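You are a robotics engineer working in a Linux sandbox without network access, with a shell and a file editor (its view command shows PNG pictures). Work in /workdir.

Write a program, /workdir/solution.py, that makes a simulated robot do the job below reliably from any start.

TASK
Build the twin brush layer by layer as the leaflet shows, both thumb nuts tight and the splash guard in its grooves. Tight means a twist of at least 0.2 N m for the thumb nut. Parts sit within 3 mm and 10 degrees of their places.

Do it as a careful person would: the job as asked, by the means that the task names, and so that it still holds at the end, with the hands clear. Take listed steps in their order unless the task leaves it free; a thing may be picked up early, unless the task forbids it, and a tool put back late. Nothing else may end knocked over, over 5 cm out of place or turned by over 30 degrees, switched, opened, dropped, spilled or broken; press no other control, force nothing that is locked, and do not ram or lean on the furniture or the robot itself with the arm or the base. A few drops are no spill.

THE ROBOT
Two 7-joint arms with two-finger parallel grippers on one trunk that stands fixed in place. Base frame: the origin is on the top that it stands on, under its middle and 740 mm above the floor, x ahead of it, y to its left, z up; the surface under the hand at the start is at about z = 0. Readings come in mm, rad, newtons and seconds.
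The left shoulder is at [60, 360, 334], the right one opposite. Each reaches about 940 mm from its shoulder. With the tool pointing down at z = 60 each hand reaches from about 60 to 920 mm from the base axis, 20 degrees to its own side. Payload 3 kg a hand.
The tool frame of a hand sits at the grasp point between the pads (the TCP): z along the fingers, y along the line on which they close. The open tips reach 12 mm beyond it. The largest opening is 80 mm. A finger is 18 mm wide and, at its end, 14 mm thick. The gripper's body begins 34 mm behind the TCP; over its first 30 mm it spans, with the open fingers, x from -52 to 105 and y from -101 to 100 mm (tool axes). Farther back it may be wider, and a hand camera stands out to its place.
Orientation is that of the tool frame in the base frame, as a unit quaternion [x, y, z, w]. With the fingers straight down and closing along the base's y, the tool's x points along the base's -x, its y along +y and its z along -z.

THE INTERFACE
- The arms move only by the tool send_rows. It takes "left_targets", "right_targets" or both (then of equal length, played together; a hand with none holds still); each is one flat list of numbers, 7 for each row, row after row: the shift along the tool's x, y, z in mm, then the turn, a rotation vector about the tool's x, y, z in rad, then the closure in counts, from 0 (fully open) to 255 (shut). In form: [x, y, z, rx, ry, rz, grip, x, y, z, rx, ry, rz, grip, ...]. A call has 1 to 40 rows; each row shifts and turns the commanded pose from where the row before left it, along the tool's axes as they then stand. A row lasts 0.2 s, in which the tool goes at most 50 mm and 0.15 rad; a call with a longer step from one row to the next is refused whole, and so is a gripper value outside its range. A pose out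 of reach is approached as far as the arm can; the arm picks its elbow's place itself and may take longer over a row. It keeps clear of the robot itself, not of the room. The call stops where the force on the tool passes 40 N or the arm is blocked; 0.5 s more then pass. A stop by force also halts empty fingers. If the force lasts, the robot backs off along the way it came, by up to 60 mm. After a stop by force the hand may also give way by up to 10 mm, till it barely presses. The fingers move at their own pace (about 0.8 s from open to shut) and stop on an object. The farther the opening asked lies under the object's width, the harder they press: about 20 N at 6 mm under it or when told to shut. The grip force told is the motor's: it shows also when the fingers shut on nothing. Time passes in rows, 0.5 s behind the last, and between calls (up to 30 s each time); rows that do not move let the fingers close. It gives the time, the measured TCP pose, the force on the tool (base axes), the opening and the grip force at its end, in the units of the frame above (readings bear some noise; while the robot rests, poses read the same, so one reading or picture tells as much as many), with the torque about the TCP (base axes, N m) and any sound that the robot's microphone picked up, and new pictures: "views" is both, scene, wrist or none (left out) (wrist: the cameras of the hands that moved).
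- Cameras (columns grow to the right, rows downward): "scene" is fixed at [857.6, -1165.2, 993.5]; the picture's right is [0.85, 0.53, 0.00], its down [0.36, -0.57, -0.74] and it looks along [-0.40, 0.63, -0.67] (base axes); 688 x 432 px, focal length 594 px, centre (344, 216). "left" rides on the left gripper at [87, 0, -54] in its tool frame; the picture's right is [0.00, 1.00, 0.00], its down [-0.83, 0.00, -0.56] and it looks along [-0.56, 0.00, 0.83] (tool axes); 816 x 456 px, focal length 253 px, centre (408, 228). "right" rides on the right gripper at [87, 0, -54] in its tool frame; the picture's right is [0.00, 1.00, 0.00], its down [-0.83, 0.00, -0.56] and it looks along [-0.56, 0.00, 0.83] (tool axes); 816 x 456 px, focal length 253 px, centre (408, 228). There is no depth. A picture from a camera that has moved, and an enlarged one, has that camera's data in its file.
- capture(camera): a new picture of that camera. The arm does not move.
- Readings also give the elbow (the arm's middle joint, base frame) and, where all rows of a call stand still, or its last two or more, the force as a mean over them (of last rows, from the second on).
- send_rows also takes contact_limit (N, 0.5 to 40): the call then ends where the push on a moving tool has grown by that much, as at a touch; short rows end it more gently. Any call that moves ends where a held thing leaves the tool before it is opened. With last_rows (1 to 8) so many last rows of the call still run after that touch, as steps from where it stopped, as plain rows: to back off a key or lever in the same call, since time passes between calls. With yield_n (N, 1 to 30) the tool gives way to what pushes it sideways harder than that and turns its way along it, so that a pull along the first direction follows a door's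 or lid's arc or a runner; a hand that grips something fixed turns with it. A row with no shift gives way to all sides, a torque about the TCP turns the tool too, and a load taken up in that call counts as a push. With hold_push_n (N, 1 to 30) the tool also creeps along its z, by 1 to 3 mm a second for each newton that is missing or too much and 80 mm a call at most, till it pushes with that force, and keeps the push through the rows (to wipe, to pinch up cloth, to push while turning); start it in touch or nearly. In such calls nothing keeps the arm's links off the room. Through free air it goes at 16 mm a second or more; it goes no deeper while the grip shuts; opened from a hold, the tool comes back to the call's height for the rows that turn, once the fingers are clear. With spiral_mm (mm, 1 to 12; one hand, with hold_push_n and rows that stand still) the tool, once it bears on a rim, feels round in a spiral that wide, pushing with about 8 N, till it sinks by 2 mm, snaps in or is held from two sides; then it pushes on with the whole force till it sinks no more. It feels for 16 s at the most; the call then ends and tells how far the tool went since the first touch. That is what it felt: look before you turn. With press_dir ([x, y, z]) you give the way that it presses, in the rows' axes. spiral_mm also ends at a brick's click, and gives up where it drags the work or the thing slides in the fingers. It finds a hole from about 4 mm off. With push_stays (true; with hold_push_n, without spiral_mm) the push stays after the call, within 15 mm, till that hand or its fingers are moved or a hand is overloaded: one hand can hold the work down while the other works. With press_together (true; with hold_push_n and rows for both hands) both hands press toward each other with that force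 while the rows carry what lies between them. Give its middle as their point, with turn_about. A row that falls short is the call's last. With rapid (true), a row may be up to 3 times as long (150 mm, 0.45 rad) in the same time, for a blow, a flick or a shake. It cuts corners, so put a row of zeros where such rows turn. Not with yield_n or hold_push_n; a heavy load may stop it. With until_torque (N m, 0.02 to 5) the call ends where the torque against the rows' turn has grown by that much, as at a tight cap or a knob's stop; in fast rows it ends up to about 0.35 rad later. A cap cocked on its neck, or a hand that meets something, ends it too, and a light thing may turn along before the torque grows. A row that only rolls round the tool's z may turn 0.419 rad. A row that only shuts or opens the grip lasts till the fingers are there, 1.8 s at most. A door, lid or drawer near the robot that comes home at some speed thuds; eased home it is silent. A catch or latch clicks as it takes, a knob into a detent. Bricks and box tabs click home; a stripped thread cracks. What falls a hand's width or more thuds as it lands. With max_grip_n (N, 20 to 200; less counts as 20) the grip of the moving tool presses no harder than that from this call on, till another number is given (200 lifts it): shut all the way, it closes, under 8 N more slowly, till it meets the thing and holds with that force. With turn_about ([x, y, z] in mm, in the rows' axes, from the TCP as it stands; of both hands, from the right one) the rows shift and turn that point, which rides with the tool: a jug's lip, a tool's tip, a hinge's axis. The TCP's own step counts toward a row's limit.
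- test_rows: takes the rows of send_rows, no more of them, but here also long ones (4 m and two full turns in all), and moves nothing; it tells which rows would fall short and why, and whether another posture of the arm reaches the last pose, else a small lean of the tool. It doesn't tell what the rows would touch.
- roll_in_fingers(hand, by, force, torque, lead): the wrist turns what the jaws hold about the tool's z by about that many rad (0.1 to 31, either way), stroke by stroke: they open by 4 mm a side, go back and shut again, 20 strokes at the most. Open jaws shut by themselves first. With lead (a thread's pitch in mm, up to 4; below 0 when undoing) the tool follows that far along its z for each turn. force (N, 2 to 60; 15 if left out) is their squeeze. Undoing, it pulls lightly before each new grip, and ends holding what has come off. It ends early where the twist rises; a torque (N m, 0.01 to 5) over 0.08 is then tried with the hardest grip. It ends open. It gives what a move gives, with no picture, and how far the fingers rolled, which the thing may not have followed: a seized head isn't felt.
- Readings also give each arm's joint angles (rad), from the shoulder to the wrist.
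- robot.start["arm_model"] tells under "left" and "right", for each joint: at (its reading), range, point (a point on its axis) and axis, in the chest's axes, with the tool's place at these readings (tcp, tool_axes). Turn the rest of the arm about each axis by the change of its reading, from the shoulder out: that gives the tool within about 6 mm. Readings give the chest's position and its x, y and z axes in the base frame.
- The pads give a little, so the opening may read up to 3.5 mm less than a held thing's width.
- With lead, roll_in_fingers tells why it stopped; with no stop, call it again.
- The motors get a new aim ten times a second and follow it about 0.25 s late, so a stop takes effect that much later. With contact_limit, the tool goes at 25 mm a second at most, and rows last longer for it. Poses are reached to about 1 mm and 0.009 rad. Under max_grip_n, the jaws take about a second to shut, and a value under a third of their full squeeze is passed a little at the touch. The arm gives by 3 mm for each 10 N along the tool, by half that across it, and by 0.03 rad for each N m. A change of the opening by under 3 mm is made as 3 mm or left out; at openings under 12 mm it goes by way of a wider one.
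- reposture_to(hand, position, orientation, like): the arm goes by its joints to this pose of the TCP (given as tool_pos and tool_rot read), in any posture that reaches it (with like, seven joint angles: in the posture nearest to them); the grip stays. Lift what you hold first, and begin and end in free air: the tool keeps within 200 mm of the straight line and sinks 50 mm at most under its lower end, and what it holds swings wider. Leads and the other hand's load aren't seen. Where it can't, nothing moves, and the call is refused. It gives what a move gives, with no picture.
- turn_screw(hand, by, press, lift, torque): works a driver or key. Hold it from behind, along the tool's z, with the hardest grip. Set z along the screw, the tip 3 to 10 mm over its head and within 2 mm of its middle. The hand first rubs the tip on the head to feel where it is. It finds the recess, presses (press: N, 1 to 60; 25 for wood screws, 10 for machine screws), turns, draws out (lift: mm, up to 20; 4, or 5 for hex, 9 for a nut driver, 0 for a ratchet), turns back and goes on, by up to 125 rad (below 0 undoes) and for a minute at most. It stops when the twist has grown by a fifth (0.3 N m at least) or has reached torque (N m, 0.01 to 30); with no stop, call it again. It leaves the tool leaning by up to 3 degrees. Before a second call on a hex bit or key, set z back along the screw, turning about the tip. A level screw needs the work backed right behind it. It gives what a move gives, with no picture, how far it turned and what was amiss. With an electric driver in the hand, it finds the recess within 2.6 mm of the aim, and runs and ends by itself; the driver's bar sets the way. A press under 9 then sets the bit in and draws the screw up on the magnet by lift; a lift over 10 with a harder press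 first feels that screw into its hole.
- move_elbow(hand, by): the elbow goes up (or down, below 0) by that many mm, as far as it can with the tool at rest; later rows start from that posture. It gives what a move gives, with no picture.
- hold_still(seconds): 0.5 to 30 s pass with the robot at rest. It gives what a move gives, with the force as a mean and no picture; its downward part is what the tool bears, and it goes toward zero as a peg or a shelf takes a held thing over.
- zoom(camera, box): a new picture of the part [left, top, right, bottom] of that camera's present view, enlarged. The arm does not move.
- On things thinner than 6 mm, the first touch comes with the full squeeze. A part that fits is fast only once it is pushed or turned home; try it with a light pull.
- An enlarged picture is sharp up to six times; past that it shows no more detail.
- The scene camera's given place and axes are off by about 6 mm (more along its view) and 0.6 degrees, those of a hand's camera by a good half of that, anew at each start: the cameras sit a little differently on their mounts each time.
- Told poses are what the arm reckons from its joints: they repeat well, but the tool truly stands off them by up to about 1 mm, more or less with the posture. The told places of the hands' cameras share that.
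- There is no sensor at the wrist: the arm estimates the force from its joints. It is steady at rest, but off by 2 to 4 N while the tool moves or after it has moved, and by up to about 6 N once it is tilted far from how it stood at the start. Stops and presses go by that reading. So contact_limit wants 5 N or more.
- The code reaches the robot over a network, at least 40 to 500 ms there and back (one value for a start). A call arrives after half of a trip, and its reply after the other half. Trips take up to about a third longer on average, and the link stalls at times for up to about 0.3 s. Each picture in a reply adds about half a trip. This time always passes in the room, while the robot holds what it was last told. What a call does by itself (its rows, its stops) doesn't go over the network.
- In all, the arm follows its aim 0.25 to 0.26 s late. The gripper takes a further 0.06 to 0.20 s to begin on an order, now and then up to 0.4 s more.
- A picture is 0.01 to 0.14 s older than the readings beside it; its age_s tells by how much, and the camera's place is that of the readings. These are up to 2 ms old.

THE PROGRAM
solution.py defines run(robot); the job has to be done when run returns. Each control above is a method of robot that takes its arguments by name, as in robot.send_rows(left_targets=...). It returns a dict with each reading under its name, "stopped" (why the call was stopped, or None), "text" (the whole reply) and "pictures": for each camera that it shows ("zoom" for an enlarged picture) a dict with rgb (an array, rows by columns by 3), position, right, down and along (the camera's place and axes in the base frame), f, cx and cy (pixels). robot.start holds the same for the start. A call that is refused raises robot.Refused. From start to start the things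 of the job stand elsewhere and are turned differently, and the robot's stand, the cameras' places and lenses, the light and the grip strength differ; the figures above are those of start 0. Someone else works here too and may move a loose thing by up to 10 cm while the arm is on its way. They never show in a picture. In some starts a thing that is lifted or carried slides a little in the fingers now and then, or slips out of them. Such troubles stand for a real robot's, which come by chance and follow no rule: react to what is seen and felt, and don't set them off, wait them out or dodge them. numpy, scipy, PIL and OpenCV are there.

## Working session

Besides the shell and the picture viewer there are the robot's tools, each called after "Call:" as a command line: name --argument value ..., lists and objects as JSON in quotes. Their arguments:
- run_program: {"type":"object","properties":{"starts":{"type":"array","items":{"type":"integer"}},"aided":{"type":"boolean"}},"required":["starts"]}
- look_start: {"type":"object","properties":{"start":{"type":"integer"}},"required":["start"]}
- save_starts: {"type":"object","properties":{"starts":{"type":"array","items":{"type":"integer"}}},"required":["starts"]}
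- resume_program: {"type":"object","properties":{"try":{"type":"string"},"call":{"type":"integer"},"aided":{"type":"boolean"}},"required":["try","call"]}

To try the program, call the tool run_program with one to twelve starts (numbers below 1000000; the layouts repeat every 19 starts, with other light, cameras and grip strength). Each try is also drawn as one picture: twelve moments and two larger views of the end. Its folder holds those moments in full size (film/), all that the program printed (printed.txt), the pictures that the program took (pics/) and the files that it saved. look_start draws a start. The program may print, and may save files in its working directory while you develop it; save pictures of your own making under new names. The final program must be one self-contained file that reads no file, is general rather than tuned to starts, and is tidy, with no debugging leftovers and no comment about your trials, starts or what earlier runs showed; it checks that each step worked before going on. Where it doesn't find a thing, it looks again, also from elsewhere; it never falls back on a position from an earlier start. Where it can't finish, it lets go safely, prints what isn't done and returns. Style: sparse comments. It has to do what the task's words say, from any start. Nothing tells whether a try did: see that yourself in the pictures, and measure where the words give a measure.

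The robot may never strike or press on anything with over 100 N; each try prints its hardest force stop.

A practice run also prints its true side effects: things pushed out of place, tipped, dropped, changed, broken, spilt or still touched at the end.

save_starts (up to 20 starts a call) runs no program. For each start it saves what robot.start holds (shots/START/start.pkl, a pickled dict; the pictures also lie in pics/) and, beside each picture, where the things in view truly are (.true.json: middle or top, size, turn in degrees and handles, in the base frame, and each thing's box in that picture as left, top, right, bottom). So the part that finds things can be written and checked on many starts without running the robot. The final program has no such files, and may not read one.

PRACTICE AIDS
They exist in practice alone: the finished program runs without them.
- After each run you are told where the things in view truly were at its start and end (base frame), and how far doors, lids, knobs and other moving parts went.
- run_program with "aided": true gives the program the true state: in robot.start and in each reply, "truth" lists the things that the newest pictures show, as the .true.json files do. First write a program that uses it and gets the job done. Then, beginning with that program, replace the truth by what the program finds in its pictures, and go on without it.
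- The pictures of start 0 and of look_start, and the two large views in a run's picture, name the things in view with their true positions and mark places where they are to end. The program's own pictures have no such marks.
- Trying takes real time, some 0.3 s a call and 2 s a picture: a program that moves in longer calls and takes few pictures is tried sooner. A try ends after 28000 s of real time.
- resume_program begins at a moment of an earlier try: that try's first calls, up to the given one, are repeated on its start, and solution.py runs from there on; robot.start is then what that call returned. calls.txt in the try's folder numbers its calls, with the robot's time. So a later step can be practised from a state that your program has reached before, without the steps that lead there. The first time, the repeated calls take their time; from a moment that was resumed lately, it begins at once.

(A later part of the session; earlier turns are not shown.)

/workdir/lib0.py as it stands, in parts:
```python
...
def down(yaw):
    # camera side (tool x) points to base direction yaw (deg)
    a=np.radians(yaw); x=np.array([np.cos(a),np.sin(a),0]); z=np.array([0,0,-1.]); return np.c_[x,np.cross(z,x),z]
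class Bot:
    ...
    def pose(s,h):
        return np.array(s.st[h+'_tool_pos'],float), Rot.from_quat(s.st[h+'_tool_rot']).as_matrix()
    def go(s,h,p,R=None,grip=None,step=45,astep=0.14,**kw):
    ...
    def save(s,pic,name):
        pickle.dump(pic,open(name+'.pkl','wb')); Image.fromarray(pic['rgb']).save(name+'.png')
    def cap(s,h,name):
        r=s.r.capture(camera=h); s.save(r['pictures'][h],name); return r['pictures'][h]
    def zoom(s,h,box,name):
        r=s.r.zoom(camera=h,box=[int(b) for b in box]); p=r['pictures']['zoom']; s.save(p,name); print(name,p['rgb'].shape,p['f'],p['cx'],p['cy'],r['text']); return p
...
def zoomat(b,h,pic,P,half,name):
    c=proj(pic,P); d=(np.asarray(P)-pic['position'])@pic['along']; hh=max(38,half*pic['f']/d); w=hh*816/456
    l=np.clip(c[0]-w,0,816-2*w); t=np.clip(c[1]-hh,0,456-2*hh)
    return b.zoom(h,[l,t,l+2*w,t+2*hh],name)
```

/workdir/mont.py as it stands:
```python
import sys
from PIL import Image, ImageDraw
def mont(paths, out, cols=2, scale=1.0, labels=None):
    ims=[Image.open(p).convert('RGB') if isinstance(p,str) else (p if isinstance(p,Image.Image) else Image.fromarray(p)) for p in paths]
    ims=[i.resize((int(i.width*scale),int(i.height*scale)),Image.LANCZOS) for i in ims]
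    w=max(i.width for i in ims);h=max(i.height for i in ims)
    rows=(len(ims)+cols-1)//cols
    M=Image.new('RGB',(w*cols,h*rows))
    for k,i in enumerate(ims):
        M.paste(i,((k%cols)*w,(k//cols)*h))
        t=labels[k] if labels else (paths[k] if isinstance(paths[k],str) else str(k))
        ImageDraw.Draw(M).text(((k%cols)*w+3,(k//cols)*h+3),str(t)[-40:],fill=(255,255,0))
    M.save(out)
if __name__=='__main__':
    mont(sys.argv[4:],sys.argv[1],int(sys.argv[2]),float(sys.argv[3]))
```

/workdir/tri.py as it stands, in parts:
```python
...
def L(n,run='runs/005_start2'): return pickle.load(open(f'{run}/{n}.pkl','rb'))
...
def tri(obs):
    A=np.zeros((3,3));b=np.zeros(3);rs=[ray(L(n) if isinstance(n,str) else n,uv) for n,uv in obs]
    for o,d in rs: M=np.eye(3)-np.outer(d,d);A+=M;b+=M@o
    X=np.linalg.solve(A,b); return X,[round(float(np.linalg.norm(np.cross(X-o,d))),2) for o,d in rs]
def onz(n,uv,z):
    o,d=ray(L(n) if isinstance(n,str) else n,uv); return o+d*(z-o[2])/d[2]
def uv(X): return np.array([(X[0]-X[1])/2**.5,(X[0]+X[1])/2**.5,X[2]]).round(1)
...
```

View /workdir/v/a.png

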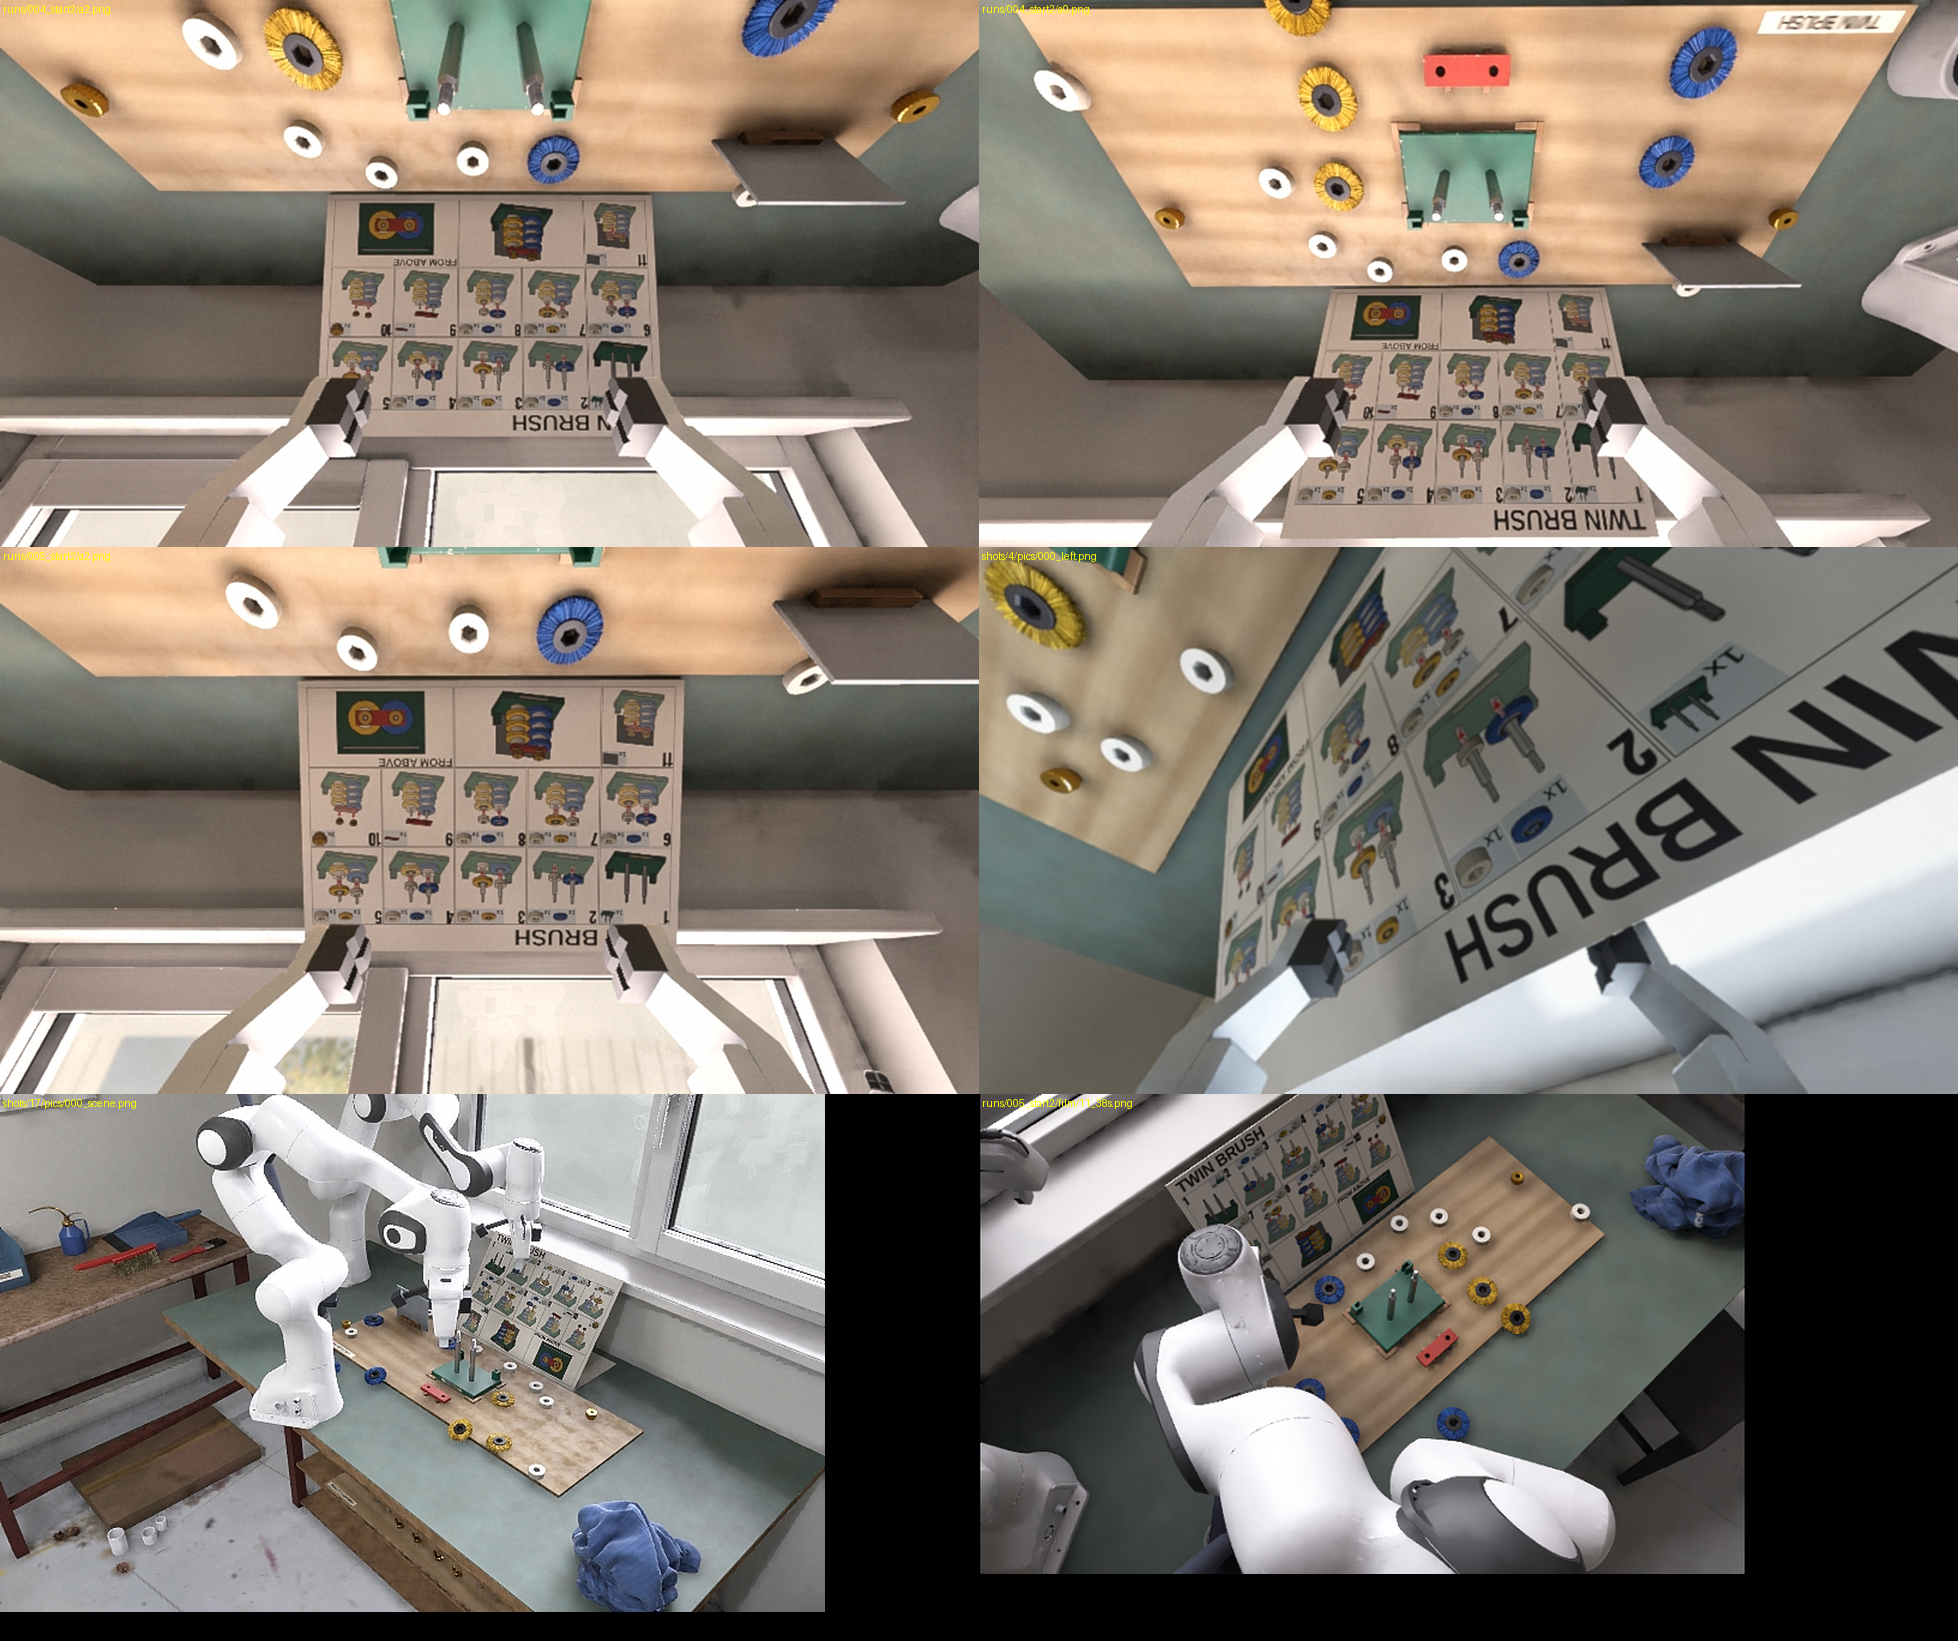

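```bash
cd /workdir; cat > t2.py <<'E'
from tri import *
a0=L('a0','runs/004_start2');a2=L('a2','runs/004_start2');a25=L('a2')
s17=pickle.load(open('shots/17/start.pkl','rb'))['pictures']['scene']
s2=pickle.load(open('shots/2/start.pkl','rb'))['pictures']['scene']
k=1.2
for name,o in dict(leafTR=[(a0,((1280-979)/k,538/k)),(s17,(628/k,(1280-1094)/k))],
  leafTL=[(a0,((1657-979)/k,535/k)),(s2,((1165-979)/k,(1185-1094)/k))],
  sillL=[(a0,((1932-979)/k,519/k)),(a25,(943/k,(931-547)/k)),(a2,(912/k,419/k))],
  glass=[(a25,(440/k,(979-547)/k)),(a2,(438/k,473/k))]).items():
    X,r=tri(o);print(name,X.round(1),uv(X),r)
for n,q,z in [('leafBR',(1331-979,291),0),('leafBL',(1613-979,290),0),('boardBR',(1192-979,287),9),('boardFL',(1918-979,4),9),('boardFR',(1017-979,9),9),('tableBR',(1090-979,380),0),('tableBL',(1915-979,375),0)]:
    print(n,uv(onz(a0,np.array(q)/k,z)))
print(uv(onz('g1',(1346-816,643-456),9)))
import json
P=[]
for s in range(19):
    for t in json.load(open(f'shots/{s}/pics/000_scene.true.json'))['things']:
        c=np.array(t['centre'])+([35.36,35.36,0] if s==1 else 0); P.append((t['name'],uv(c),t['tilt'],s))
from PIL import Image,ImageDraw
im=Image.new('RGB',(1500,900),'white');d=ImageDraw.Draw(im);S=1.4
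f=lambda u,v:((u+50)*S,(400-v)*S)
d.rectangle([*f(65,290),*f(895,-12)],outline='brown')
d.rectangle([*f(408,180),*f(553,78)],outline='green')
d.line([*f(110,225),*f(241,225)],fill='black',width=4)
for n,c,t,s in P:
    r={'b':29,'y':29,'s':17,'t':13}[n[0]]
    if n in('bridge bar','splash guard'): continue
    d.ellipse([*f(c[0]-r,c[1]+r),*f(c[0]+r,c[1]-r)],outline={'b':'blue','y':'orange','s':'gray','t':'red'}[n[0]]); d.text(f(c[0]-4,c[1]+4),str(s)+('t' if t else ''),fill='black')
for p,r in (((60,-360,0),100),((0,0,0),50),((60,-360,0),250),((60,-360,0),300)):
    c=uv(p); d.ellipse([*f(c[0]-r,c[1]+r),*f(c[0]+r,c[1]-r)],outline='black')
im.save('v/a.png')
E
python3 t2.py
```

```text
leafTR [ 822.5 -164.1  261.7] [697.6 465.5 261.7] [3.58, 3.58]
leafTL [530.2 162.2 259.9] [260.2 489.6 259.9] [3.66, 3.66]
sillL [280.7 414.7 242.2] [-94.7 491.7 242.2] [0.51, 1.12, 0.62]
glass [893.9  84.9 297.8] [572.  692.1 297.8] [0.87, 0.87]
leafBR [699.  316.7   0. ]
leafBL [252.8 316.8   0. ]
boardBR [903.9 301.1   9. ]
boardFL [ 61.2 -23.2   9. ]
boardFR [902.1 -21.6   9. ]
tableBR [1232.8  535.6    0. ]
tableBL [-401.   530.5    0. ]
[ 64.  294.6   9. ]
```

View /workdir/v/a.png

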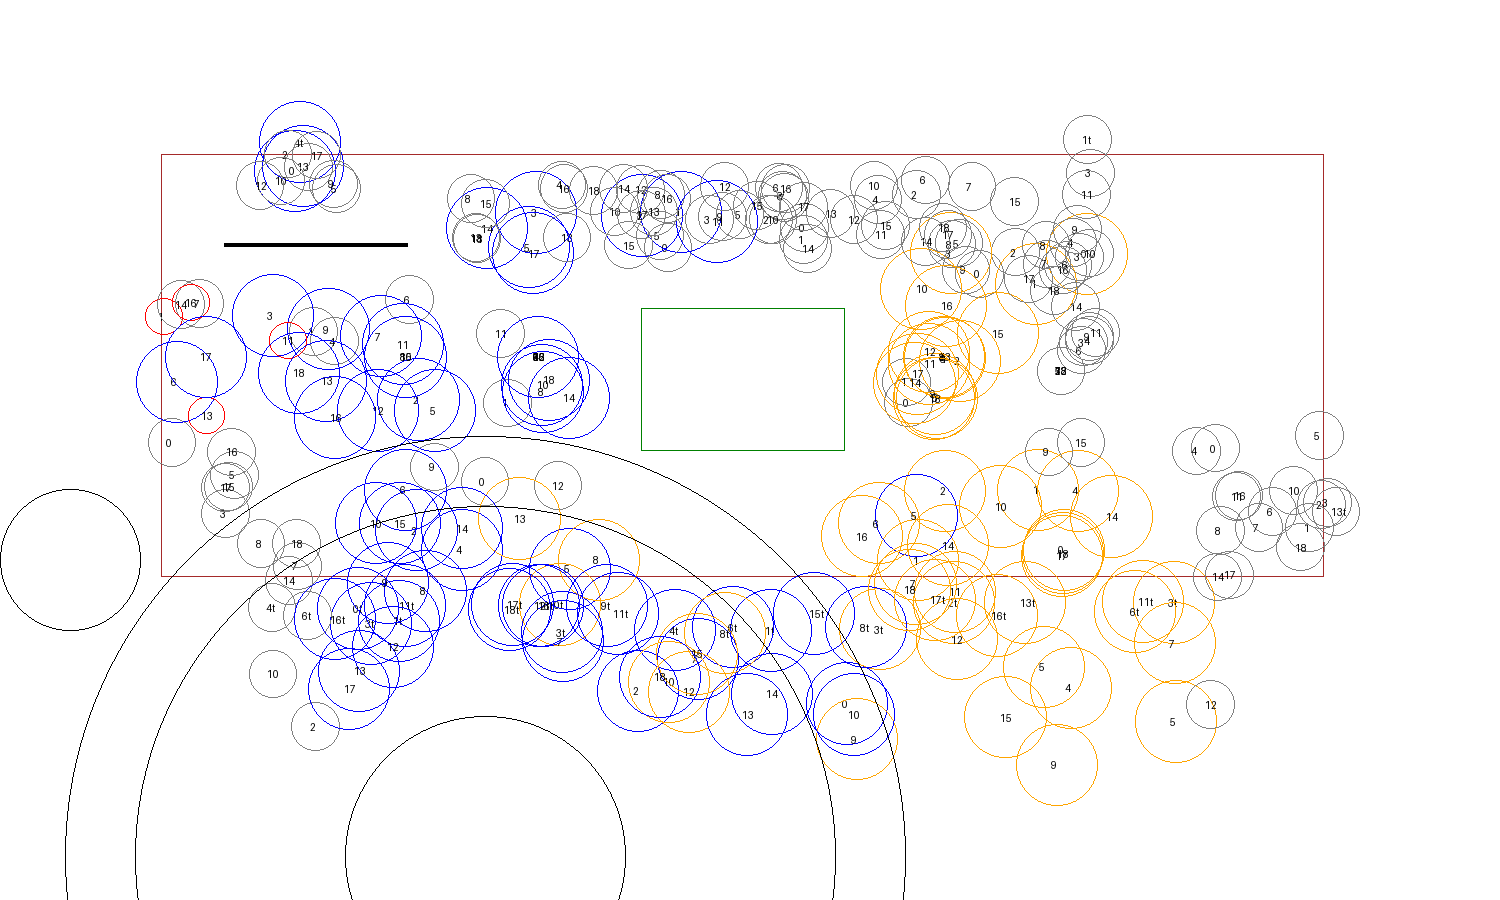

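```bash
cd /workdir; python3 - <<'E'
import json,numpy as np
P=[]
for s in range(19):
    for t in json.load(open(f'shots/{s}/pics/000_scene.true.json'))['things']:
        c=np.array(t['centre'])
        if t['name'] in('bridge bar','splash guard'): continue
        if np.hypot(c[0]-60,c[1]+360)<300 or np.hypot(*c[:2])<200:
            if all(np.hypot(*(c[:2]-q[:2]))>32 for q in P): P.append(c)
P=sorted([list(map(int,p)) for p in P],key=lambda p:p[0]-p[1])
print(len(P))
open('solution.py','w').write(open('lib0.py').read()+f'\nP={P}\n'+'''
import json
def rows_for(p0,R0,pts):
    rows=[]
    for p,dyaw in pts:
        d=np.array(p,float)-p0
        n=max(1,int(np.ceil(abs(dyaw)/60)))
        for i in range(n):
            rows+=list(R0.T@d/n)+[0,0,-np.radians(dyaw)/n,0]
            R0=R0@Rot.from_rotvec([0,0,-np.radians(dyaw)/n]).as_matrix()
        p0=np.array(p,float)
    return [float(x) for x in rows]
def run(robot):
    b=Bot(robot); out=[]
    t0=time.time()
    def scan(h,S):
        p0,R0=b.pose(h); y0=np.degrees(np.arctan2(R0[1,0],R0[0,0]))
        for p in P:
            az=np.degrees(np.arctan2(p[1]-S[1],p[0]-S[0])); az0=np.degrees(np.arctan2(p0[1]-S[1],p0[0]-S[0]))
            rel0=(y0-az0)%360-180
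            for rel in (-90,-45,0,45,90,135,180):
                dy=rel-rel0+az-az0
                r=robot.test_rows(**{h+'_targets':rows_for(p0,R0,[([p[0],p[1],200],dy),([p[0],p[1],p[2]+6],0)])})
                out.append((h,p,rel,r['text']))
        json.dump(out,open('reach.json','w')); print(time.time()-t0)
    b.go('left',[300,220,420],down(180))
    b.go('right',[400,-250,250],down(200))
    b.save(robot.capture(camera='scene')['pictures']['scene'],'s0')
    scan('right',(60,-360))
    b.go('right',[400,-500,380],down(170))
    b.go('right',[200,-760,380],down(110))
    b.go('left',[330,-100,250],down(120))
    b.save(robot.capture(camera='scene')['pictures']['scene'],'s1')
    scan('left',(60,360))
''')
E
```

```text
31
```

Call:
run_program --starts '[17]' --aided true

```text
start 17: the program ran to its end; ended at 72 s after 441 calls; force stops 0; side effects: none; picture: runs/007_start17/film.png
truly, at the start (base frame, mm): blue brush ring middle [201.0, -246.0, 14.0], turned -32.0 degrees; spacer middle [626.0, -342.0, 16.0], turned -21.0 degrees; yellow brush ring middle [417.0, -457.0, 15.0], turned 29.0 degrees; spacer middle [463.0, -114.0, 16.0], turned 123.0 degrees; blue brush ring middle [389.0, -79.0, 16.0], turned -161.0 degrees; spacer middle [549.0, -192.0, 16.0], turned 112.0 degrees; yellow brush ring middle [522.0, -334.0, 16.0], turned -149.0 degrees; spacer middle [329.0, 80.0, 16.0], turned -116.0 degrees; blue brush ring middle [76.0, -206.0, 7.0], turned -26.0 degrees; spacer middle [608.0, -279.0, 16.0], turned -70.0 degrees; yellow brush ring middle [503.0, -499.0, 16.0], turned -59.0 degrees; spacer middle [115.0, -42.0, 16.0], turned -49.0 degrees; blue brush ring middle [171.0, 34.0, 16.0], turned -106.0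 degrees; spacer middle [578.0, -593.0, 16.0], turned 73.0 degrees; bridge bar middle [357.0, -322.0, 21.0], turned -45.0 degrees; splash guard middle [283.0, 35.0, 59.0], turned -45.0 degrees
truly, at the end (base frame, mm): blue brush ring middle [201.0, -246.0, 14.0], turned -32.0 degrees; spacer middle [626.0, -342.0, 16.0], turned -21.0 degrees; yellow brush ring middle [417.0, -457.0, 15.0], turned 29.0 degrees; spacer middle [463.0, -114.0, 16.0], turned 123.0 degrees; blue brush ring middle [389.0, -79.0, 16.0], turned -161.0 degrees; spacer middle [549.0, -192.0, 16.0], turned 112.0 degrees; yellow brush ring middle [522.0, -334.0, 16.0], turned -149.0 degrees; spacer middle [329.0, 80.0, 16.0], turned -116.0 degrees; blue brush ring middle [76.0, -206.0, 7.0], turned -26.0 degrees; spacer middle [608.0, -279.0, 16.0], turned -70.0 degrees; yellow brush ring middle [503.0, -499.0, 16.0], turned -59.0 degrees; spacer middle [578.0, -593.0, 16.0], turned 73.0 degrees; bridge bar middle [357.0, -322.0, 21.0], turned -45.0 degrees; splash guard middle [283.0, 35.0, 59.0], turned -45.0 degrees; thumb nut middle [728.0, -387.0, 18.0], turned -100.0 degrees; twin brush base middle [433.0, -245.0, 77.0], turned -45.0 degrees
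go left [300. 220. 420.] -> [300.  219.6 419.7] aerr 0.41 None [0.569, -0.925, -0.03, 2.615, -0.023, 1.443, 0.553] [1.8, 0.5, -0.2]
go right [ 400. -250.  250.] -> [ 399.8 -249.4  249.6] aerr 0.36 None [-0.058, -0.504, 0.393, 2.77, 0.243, 0.864, -0.218] [-0.6, -0.7, -0.2]
110.83583331108093
go right [ 400. -500.  380.] -> [ 398.6 -500.9  379.9] aerr 0.53 None [-0.469, -0.602, 0.061, 2.522, 0.047, 1.218, -0.264] [0.2, 0.6, -0.5]
go right [ 200. -760.  380.] -> [ 199.3 -759.3  380.5] aerr 0.52 None [-0.937, -0.431, -0.264, 2.372, -0.122, 1.187, 0.099] [-0.2, 0.4, 0.1]
go left [ 330. -100.  250.] -> [ 330.3 -100.2  249.9] aerr 0.5 None [0.895, 0.061, 0.147, 2.217, -0.014, 0.871, 0.002] [0.1, 0.5, 0.6]
239.80401945114136
```

```bash
cd /workdir; python3 - <<'E'
import json,glob,re,collections
o=json.load(open(glob.glob('runs/007*/reach.json')[0]))
T=collections.OrderedDict();why=collections.Counter()
for h,p,rel,t in o:
    c='.' if t.startswith('every') else ('p' if 'another posture' in t else 'l' if 'lean' in t else 'X')
    T.setdefault(tuple(p),{}).setdefault(h,'');T[tuple(p)][h]+=c
    why[re.sub(r'[\d.]+','#',t)[20:]]+=1
import math
for p,v in T.items(): print(p,'rR %d'%math.hypot(p[0]-60,p[1]+360),'R',v['right'],'L',v.get('left'))
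for k,v in why.most_common(12): print(v,k)
E
```

```text
(135, 40, 18) rR 406 R ....... L .....pp
(111, 8, 16) rR 371 R X.X...X L ..X.XpX
(185, 73, 16) rR 450 R ....... L ......p
(171, 34, 16) rR 409 R ....... L ......p
(102, -55, 16) rR 307 R X.X..XX L .X.X.Xp
(136, -27, 16) rR 341 R X...... L .....pp
(78, -126, 13) rR 234 R ppppppp L .....pp
(45, -160, 7) rR 200 R XpXpXpp L X...XpX
(112, -118, 16) rR 247 R ppppppp L .....pp
(40, -208, 7) rR 153 R XXXXXXp L XXXXXXX
(76, -206, 7) rR 154 R XXXXXXp L XXXXXXX
(121, -170, 13) rR 199 R XpXpXpp L X..XXXX
(100, -232, 11) rR 134 R XXXXXXX L XXXXXXX
(190, -160, 16) rR 238 R ppppppp L ......p
(164, -195, 16) rR 195 R XpXpXpp L p..XpXp
(231, -137, 16) rR 281 R ......p L ......p
(203, -193, 16) rR 219 R ppppppp L ...p..p
(249, -170, 16) rR 267 R ......p L ......p
(201, -246, 14) rR 181 R XpXpXpp L ppXXXXX
(248, -206, 16) rR 243 R ppppppp L ......p
(284, -209, 16) rR 270 R ......p L .....pp
(225, -270, 14) rR 187 R XpXpXpp L ppXXXXX
(267, -267, 16) rR 226 R ppppppp L ..p..pp
(248, -294, 14) rR 199 R XpXpXpp L ..X.XpX
(221, -353, 7) rR 161 R XXXXXpp L pXXXXXX
(270, -341, 10) rR 210 R ppppppp L ppppppp
(246, -379, 7) rR 186 R XpXpXpp L pXXXXXX
(301, -369, 10) rR 241 R ppppppp L ppppppp
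(283, -425, 10) rR 232 R ppppppp L XXXXXXX
(349, -403, 13) rR 292 R ....ppp L XXXXXXX
(320, -465, 7) rR 280 R ....ppp L XXXXXXX
146 h
39 l short: row #, # (row #: joint #, # at its end (# is at the shoulder); short by # mm and # rad; another posture of the arm reaches the last pose)
27 l short: row #, # (row #: the arm would meet the robot's body; short by # mm and # rad; another posture of the arm reaches the last pose)
25  short: row #, # (row #: the arm would meet the other arm; short by # mm and # rad; another posture of the arm reaches the last pose)
22  short: row #, # (row #: the arm would meet the other arm; short by # mm and # rad; no clear posture reaches the last pose from here; it does with the tool turned by [-#, #, #] rad about the base axes)
15  short: row #, # (row #: the arm would meet the other arm; short by # mm and # rad; no clear posture reaches the last pose from here; it does with the tool turned by [-#, -#, #] rad about the base axes)
15  short: row #, # (row #: the arm would meet the other arm; short by # mm and # rad; no clear posture reaches the last pose from here)
14  short: row #, # (row #: the arm would meet the robot's body; short by # mm and # rad; another posture of the arm reaches the last pose)
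12 l short: row # (row #: joint #, # at its end (# is at the shoulder); short by # mm and # rad; another posture of the arm reaches the last pose)
10 l short: row #, # (row #: joint #, # at its end (# is at the shoulder); short by # mm and # rad; no clear posture reaches the last pose from here; it does with the tool turned by [-#, #, #] rad about the base axes)
9 l short: row #, #, # (row #: joint #, # at its end (# is at the shoulder); short by # mm and # rad; another posture of the arm reaches the last pose)
7 l short: row #, #, # (row #: joint #, # at its end (# is at the shoulder); short by # mm and # rad; no clear posture reaches the last pose from here)
```

```bash
cd /workdir; python3 - <<'E'
import json,glob,re,collections
o=json.load(open(glob.glob('runs/007*/reach.json')[0]))
for h,p,rel,t in o:
    if tuple(p[:2]) in [(40,-208),(100,-232),(76,-206),(221,-353),(225,-270)] and rel in (-90,-45,0,90,180):
        t=t.split('short: ')[-1].replace('no clear posture reaches the last pose from here','NO').replace('the arm would meet','meet').replace('it does with the tool turned by','lean').replace(' rad about the base axes','').replace('another posture of the arm reaches the last pose','OTHER').replace(' at its end (1 is at the shoulder)','')
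        print(h[0],p[:2],rel,t)
E
python3 mont.py v/a.png 2 1.2 runs/007*/s0.png runs/007*/s1.png shots/16/pics/000_scene.png shots/10/pics/000_scene.png
```

```text
r [40, -208] -90 row 1, 2 (row 1: joint 2, 4; short by 215.0 mm and 0.122 rad; NO)
r [40, -208] -45 row 1, 2 (row 1: joint 2, 4; short by 215.0 mm and 0.332 rad; NO; lean [-0.524, -0.07, 0.0])
r [40, -208] 0 row 1, 2, 3 (row 1: joint 2, 4; short by 33.0 mm and 0.122 rad; NO)
r [40, -208] 90 row 2, 3, 4 (row 2: joint 2, 4; short by 93.0 mm and 0.733 rad; NO)
r [40, -208] 180 row 3, 4, 5, 6 (row 3: joint 2, 4; short by 69.0 mm and 0.838 rad; OTHER)
r [76, -206] -90 row 1, 2 (row 1: joint 2, 4; short by 178.0 mm and 0.244 rad; NO)
r [76, -206] -45 row 1, 2 (row 1: joint 2, 4; short by 178.0 mm and 0.175 rad; NO; lean [-0.262, 0.035, 0.0])
r [76, -206] 0 row 1, 2, 3 (row 1: joint 2, 4; short by 12.0 mm and 0.035 rad; NO)
r [76, -206] 90 row 2, 3, 4 (row 2: joint 2, 4; short by 68.0 mm and 0.559 rad; NO)
r [76, -206] 180 row 3, 4, 5, 6 (row 3: joint 2, 4; short by 45.0 mm and 0.559 rad; OTHER)
r [100, -232] -90 row 1, 2 (row 1: joint 2, 4; short by 161.0 mm and 0.349 rad; NO)
r [100, -232] -45 row 1, 2 (row 1: joint 2, 4; short by 161.0 mm and 0.07 rad; NO)
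r [100, -232] 0 row 1, 2 (row 1: joint 2, 4; short by 161.0 mm and 0.471 rad; NO)
r [100, -232] 90 row 2, 3, 4 (row 2: joint 2, 4; short by 60.0 mm and 0.489 rad; NO)
r [100, -232] 180 row 2, 3, 4, 5 (row 2: joint 2, 4; short by 9.0 mm and 0.105 rad; NO; lean [-0.471, -0.244, 0.0])
r [225, -270] -90 row 2, 3 (row 2: joint 2, 4; short by 55.0 mm and 0.401 rad; NO; lean [-0.244, 0.454, 0.0])
r [225, -270] -45 row 1, 2 (row 1: joint 2, 4; short by 55.0 mm and 0.175 rad; OTHER)
r [225, -270] 0 row 1, 2 (row 1: joint 2, 4; short by 55.0 mm and 0.035 rad; NO; lean [-0.506, 0.157, 0.0])
r [225, -270] 90 row 2, 3 (row 2: joint 2, 4; short by 55.0 mm and 0.506 rad; NO; lean [-0.506, 0.157, 0.0])
r [225, -270] 180 row 3, 4, 5 (row 3: joint 2, 4; short by 9.0 mm and 0.14 rad; OTHER)
r [221, -353] -90 row 2, 3 (row 2: meet the robot's body; short by 88.0 mm and 0.768 rad; NO)
r [221, -353] -45 row 2, 3 (row 2: joint 4; short by 89.0 mm and 0.454 rad; NO; lean [-0.192, 0.175, 0.0])
r [221, -353] 0 row 1, 2 (row 1: meet the robot's body; short by 89.0 mm and 0.122 rad; NO; lean [-0.017, 0.524, 0.0])
r [221, -353] 90 row 2, 3 (row 2: meet the robot's body; short by 89.0 mm and 0.524 rad; NO)
r [221, -353] 180 row 2, 3, 4 (row 2: meet the robot's body; short by 18.0 mm and 0.244 rad; OTHER)
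l [40, -208] -90 row 2, 3, 4 (row 2: meet the other arm; short by 5.0 mm and 0.035 rad; NO)
l [40, -208] -45 row 2, 3 (row 2: meet the other arm; short by 77.0 mm and 0.332 rad; NO; lean [-0.524, 0.017, 0.0])
l [40, -208] 0 row 1, 2 (row 1: meet the other arm; short by 27.0 mm and 0.052 rad; NO; lean [-0.192, -0.175, 0.0])
l [40, -208] 90 row 1, 2 (row 1: meet the other arm; short by 168.0 mm and 0.541 rad; NO)
l [40, -208] 180 row 3, 4 (row 3: meet the robot's body; short by 73.0 mm and 0.611 rad; NO)
l [76, -206] -90 row 2, 3 (row 2: meet the other arm; short by 83.0 mm and 0.611 rad; NO)
l [76, -206] -45 row 2, 3 (row 2: meet the other arm; short by 55.0 mm and 0.244 rad; NO; lean [-0.262, 0.0, 0.0])
l [76, -206] 0 row 1, 2 (row 1: meet the other arm; short by 45.0 mm and 0.087 rad; NO; lean [-0.175, -0.192, 0.0])
l [76, -206] 90 row 2, 3 (row 2: meet the other arm; short by 140.0 mm and 0.541 rad; NO)
l [76, -206] 180 row 3, 4 (row 3: meet the robot's body; short by 58.0 mm and 0.541 rad; NO)
l [100, -232] -90 row 2, 3 (row 2: meet the other arm; short by 80.0 mm and 0.593 rad; NO)
l [100, -232] -45 row 2, 3 (row 2: meet the other arm; short by 72.0 mm and 0.332 rad; NO; lean [-0.524, -0.035, 0.0])
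l [100, -232] 0 row 1, 2 (row 1: meet the other arm; short by 72.0 mm and 0.122 rad; NO; lean [-0.524, -0.035, 0.0])
l [100, -232] 90 row 1, 2, 3 (row 1: meet the other arm; short by 6.0 mm and 0.017 rad; NO)
l [100, -232] 180 row 3, 4 (row 3: meet the other arm; short by 92.0 mm and 0.925 rad; NO)
l [225, -270] -90 row 2, 3 (row 2: meet the other arm; short by 9.0 mm and 0.087 rad; OTHER)
l [225, -270] -45 row 2, 3 (row 2: meet the other arm; short by 10.0 mm and 0.052 rad; OTHER)
l [225, -270] 0 row 1, 2 (row 1: meet the other arm; short by 66.0 mm and 0.087 rad; NO; lean [-0.14, 0.506, 0.0])
l [225, -270] 90 row 2, 3 (row 2: meet the other arm; short by 17.0 mm and 0.105 rad; NO; lean [-0.454, 0.262, 0.0])
l [225, -270] 180 row 3, 4 (row 3: meet the other arm; short by 51.0 mm and 0.698 rad; NO; lean [-0.454, 0.262, 0.0])
l [221, -353] -90 row 2, 3 (row 2: meet the other arm; short by 50.0 mm and 0.332 rad; OTHER)
l [221, -353] -45 row 2, 3 (row 2: meet the other arm; short by 102.0 mm and 0.401 rad; NO; lean [-0.122, 0.506, 0.0])
l [221, -353] 0 row 1, 2 (row 1: meet the other arm; short by 140.0 mm and 0.157 rad; NO)
l [221, -353] 90 row 2, 3 (row 2: meet the other arm; short by 90.0 mm and 0.419 rad; NO)
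l [221, -353] 180 row 3, 4 (row 3: meet the other arm; short by 96.0 mm and 0.977 rad; NO)
```

View /workdir/v/a.png

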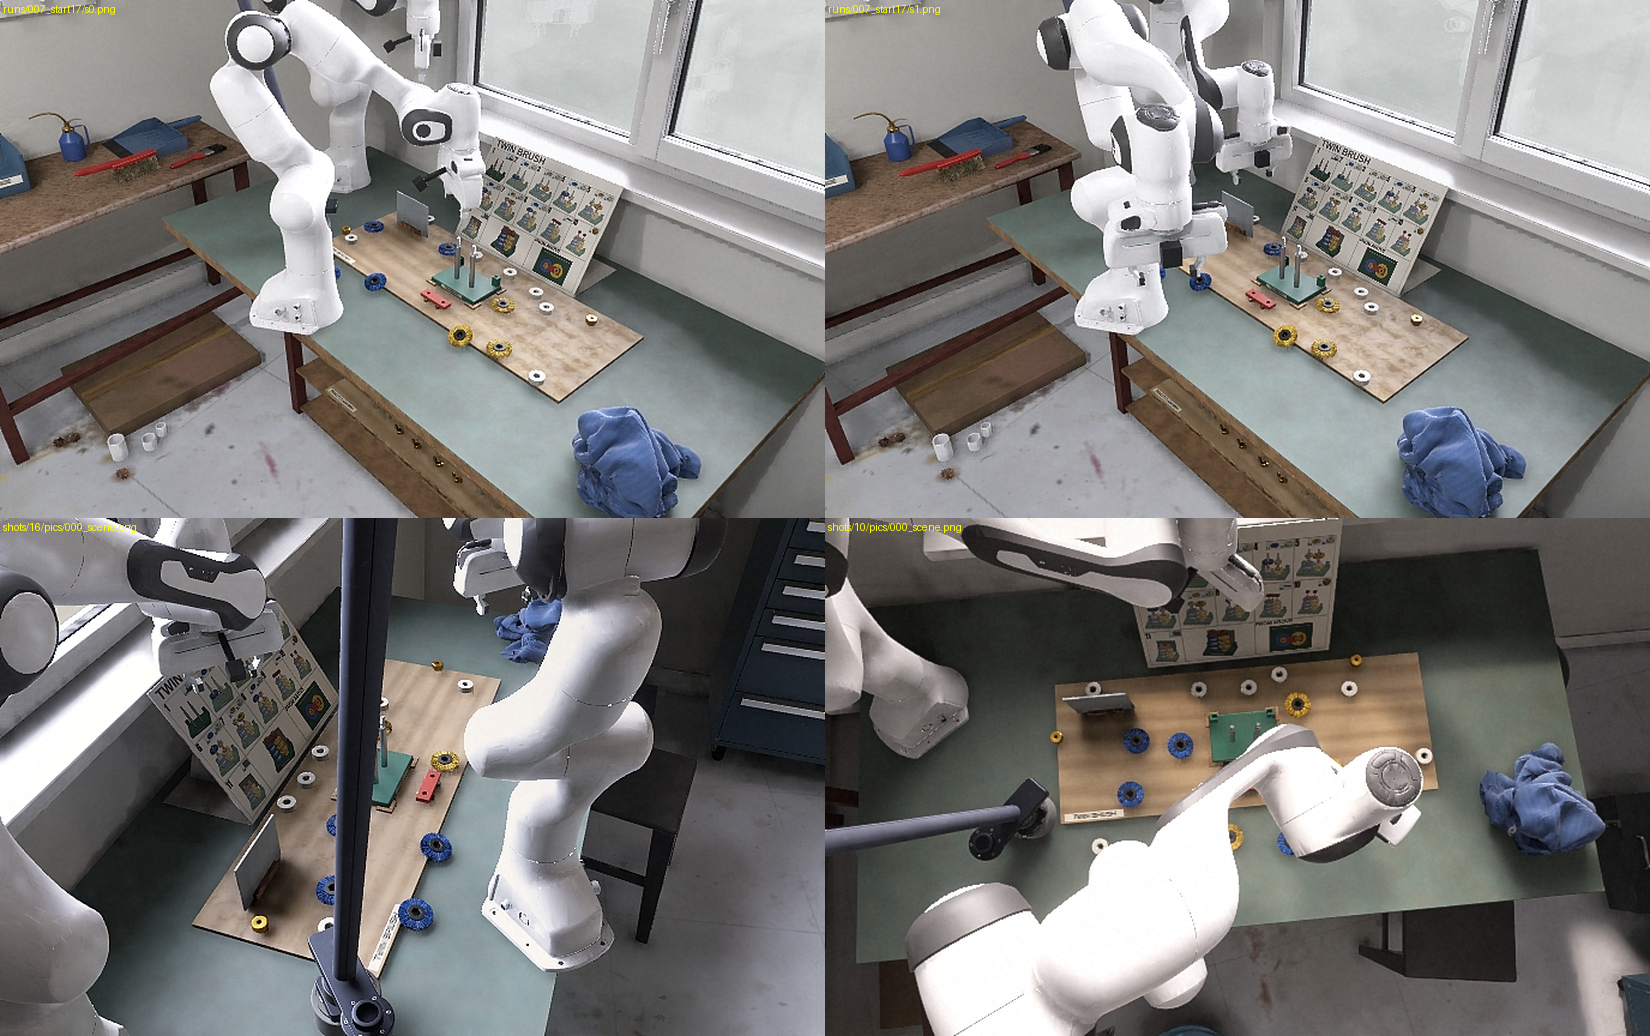

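```bash
cd /workdir; cat lib0.py > solution.py; cat >> solution.py <<'E'
def run(robot):
    b=Bot(robot); t0=time.time()
    b.go('left',[400,100,420],down(120))
    R=down(90)@Rot.from_rotvec([0,-0.95,0]).as_matrix()
    b.go('left',[400,40,330],R)
    for yaw in (180,270,90):
        b.go('right',[400,-330,350],down(yaw if yaw!=90 else 180))
        b.go('right',[400,-330,350],down(yaw))
        p=b.cap('left','h%d'%yaw)
        q=zoomat(b,'left',p,[400,-330,430],110,'hz%d'%yaw)
        pickle.dump(b.pose('right'),open('pose%d.pkl'%yaw,'wb'))
    b.go('right',[400,-330,350],down(180))
    b.go('left',[400,100,420],down(120))
    b.go('left',[280,240,420],down(180))
    print('real',time.time()-t0,b.st['time'])
    def rep(): print({k:v for k,v in b.st.items() if k.startswith('right_f') or k in('right_opening','stopped','time') or 'sound' in k or 'hear' in k}, [l for l in b.st['text'].split('\n') if not l.startswith(('left','right_','chest','time'))])
    def put(P,pyaw,S,name,yaw=225):
        b.go('right',[P[0],P[1],220],down(yaw),grip=0)
        b.go('right',[P[0],P[1],110])
        zoomat(b,'right',b.cap('right',name+'c'),[P[0],P[1],23],32,name+'pre')
        b.go('right',[P[0],P[1],23],down(yaw))
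        b.go('right',[P[0],P[1],23],grip=255); rep()
        b.go('right',[P[0],P[1],220],down(yaw))
        d=(-45-pyaw)%60
        y2=yaw+d; y2+=60*round((135-y2)/60)
        b.go('right',[S[0],S[1],185],down(y2)); rep()
        p=b.cap('right',name+'h')
        b.zoom('right',[290,190,526,400],name+'hz')
        b.go('right',[S[0],S[1],140],down(y2))
        b.go('right',[S[0],S[1],114],down(y2),step=5,contact_limit=10); rep()
        b.cap('right',name+'low')
        b.go('right',b.pose('right')[0],grip=0); rep()
        b.go('right',[S[0],S[1],220]); rep()
        b.cap('right',name+'done')
        print([(t['name'],t['centre'],t['yaw'],t['tilt']) for t in robot.capture(camera='scene')['truth'] if np.hypot(t['centre'][0]-S[0],t['centre'][1]-S[1])<20])
    put((389,-79),-161,(409.4,-232.6),'b')
    put((626,-342),-21,(446.2,-269.4),'s')
    print('real',time.time()-t0,b.st['time'])
E
```

```text
(no output)
```

Call:
run_program --starts '[17]' --aided true

```text
start 17: the program ran to its end; ended at 62 s after 51 calls; force stops 4, the hardest at 59 N; side effects: none; picture: runs/008_start17/film.png
truly, at the start (base frame, mm): blue brush ring middle [201.0, -246.0, 14.0], turned -32.0 degrees; spacer middle [626.0, -342.0, 16.0], turned -21.0 degrees; yellow brush ring middle [417.0, -457.0, 15.0], turned 29.0 degrees; spacer middle [463.0, -114.0, 16.0], turned 123.0 degrees; blue brush ring middle [389.0, -79.0, 16.0], turned -161.0 degrees; spacer middle [549.0, -192.0, 16.0], turned 112.0 degrees; yellow brush ring middle [522.0, -334.0, 16.0], turned -149.0 degrees; spacer middle [329.0, 80.0, 16.0], turned -116.0 degrees; blue brush ring middle [76.0, -206.0, 7.0], turned -26.0 degrees; spacer middle [608.0, -279.0, 16.0], turned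 -70.0 degrees; yellow brush ring middle [503.0, -499.0, 16.0], turned -59.0 degrees; spacer middle [115.0, -42.0, 16.0], turned -49.0 degrees; blue brush ring middle [171.0, 34.0, 16.0], turned -106.0 degrees; spacer middle [578.0, -593.0, 16.0], turned 73.0 degrees; bridge bar middle [357.0, -322.0, 21.0], turned -45.0 degrees; splash guard middle [283.0, 35.0, 59.0], turned -45.0 degrees
truly, at the end (base frame, mm): blue brush ring middle [201.0, -246.0, 14.0], turned -32.0 degrees; spacer middle [586.0, -399.0, 16.0], turned -29.0 degrees; yellow brush ring middle [417.0, -457.0, 15.0], turned 29.0 degrees; spacer middle [463.0, -114.0, 16.0], turned 123.0 degrees; blue brush ring middle [389.0, -79.0, 16.0], turned -161.0 degrees; spacer middle [549.0, -192.0, 16.0], turned 112.0 degrees; yellow brush ring middle [522.0, -334.0, 16.0], turned -149.0 degrees; spacer middle [329.0, 80.0, 16.0], turned -116.0 degrees; blue brush ring middle [76.0, -206.0, 7.0], turned -26.0 degrees; spacer middle [608.0, -279.0, 16.0], turned -70.0 degrees; yellow brush ring middle [503.0, -499.0, 16.0], turned -59.0 degrees; spacer middle [115.0, -42.0, 16.0], turned -48.0 degrees; blue brush ring middle [171.0, 34.0, 16.0], turned -106.0 degrees; spacer middle [578.0, -593.0, 16.0], turned 73.0 degrees; bridge bar middle [357.0, -322.0, 21.0], turned -45.0 degrees; splash guard middle [283.0, 36.0, 59.0], turned -45.0 degrees
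 626. -342.  220.] -> [ 625.  -342.7  219.9] aerr 0.39 None [-0.443, 0.211, 0.485, 2.136, -0.129, 0.819, -0.667] [-0.5, 1.0, 0.0]
go right [ 446.2 -269.4  185. ] -> [ 446.8 -269.7  185.6] aerr 0.11 None [-0.353, -0.229, 0.616, 2.716, 0.225, 0.627, 0.747] [2.1, 0.5, -1.1]
{'stopped': None, 'time': 55.0, 'right_ft_force': [2.1, 0.5, -1.1], 'right_opening': 0.0, 'right_finger_force': 22.0} ["right joints allow a turn about the tool's z of: [1.92, -4.538]", 'stops so far: 3, the hardest at 41 N']
shz (456, 816, 3) 549.9 408.0 82.5 2.17 times; it has an f, cx and cy of its own
go right [ 446.2 -269.4  140. ] -> [ 446.3 -269.4  158. ] aerr 0.26 stopped in row 2 (right hand): the force on the tool passed its limit at 59 N (the readings are from after the stop); the commanded pose is now the measured one [-0.379, -0.136, 0.637, 2.728, 0.161, 0.532, 0.798] [-0.7, -0.2, 0.0]
go right [ 446.2 -269.4  114. ] -> [ 446.6 -269.2  157.9] aerr 0.26 stopped in row 2 (right hand): the force on the tool changed by as much as was asked; the commanded pose now lies on the row's line, as far along as the tool got [-0.379, -0.134, 0.637, 2.728, 0.159, 0.534, 0.798] [-5.0, -1.2, 11.4]
{'stopped': "stopped in row 2 (right hand): the force on the tool changed by as much as was asked; the commanded pose now lies on the row's line, as far along as the tool got", 'time': 58.0, 'right_ft_force': [-5.0, -1.2, 11.4], 'right_opening': 0.0, 'right_finger_force': 0.1} ["right joints allow a turn about the tool's z of: [1.92, -4.538]", 'stops so far: 4, the hardest at 59 N', "stopped in row 2 (right hand): the force on the tool changed by as much as was asked; the commanded pose now lies on the row's line, as far along as the tool got"]
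go right [ 446.6 -269.2  157.9] -> [ 445.9 -269.3  157.9] aerr 0.15 None [-0.377, -0.136, 0.635, 2.73, 0.162, 0.532, 0.796] [-0.4, 0.5, -0.2]
{'stopped': None, 'time': 60.0, 'right_ft_force': [-0.4, 0.5, -0.2], 'right_opening': 80.1, 'right_finger_force': 0.0} ["right joints allow a turn about the tool's z of: [1.92, -4.538]", 'stops so far: 4, the hardest at 59 N']
go right [ 446.2 -269.4  220. ] -> [ 446.3 -269.2  219.9] aerr 0.11 None [-0.321, -0.323, 0.578, 2.688, 0.258, 0.747, 0.723] [0.7, -0.5, -1.4]
{'stopped': None, 'time': 61.0, 'right_ft_force': [0.7, -0.5, -1.4], 'right_opening': 80.1, 'right_finger_force': 0.0} ["right joints allow a turn about the tool's z of: [1.92, -4.538]", 'stops so far: 4, the hardest at 59 N']
[]
real 80.95506572723389 61.0
```

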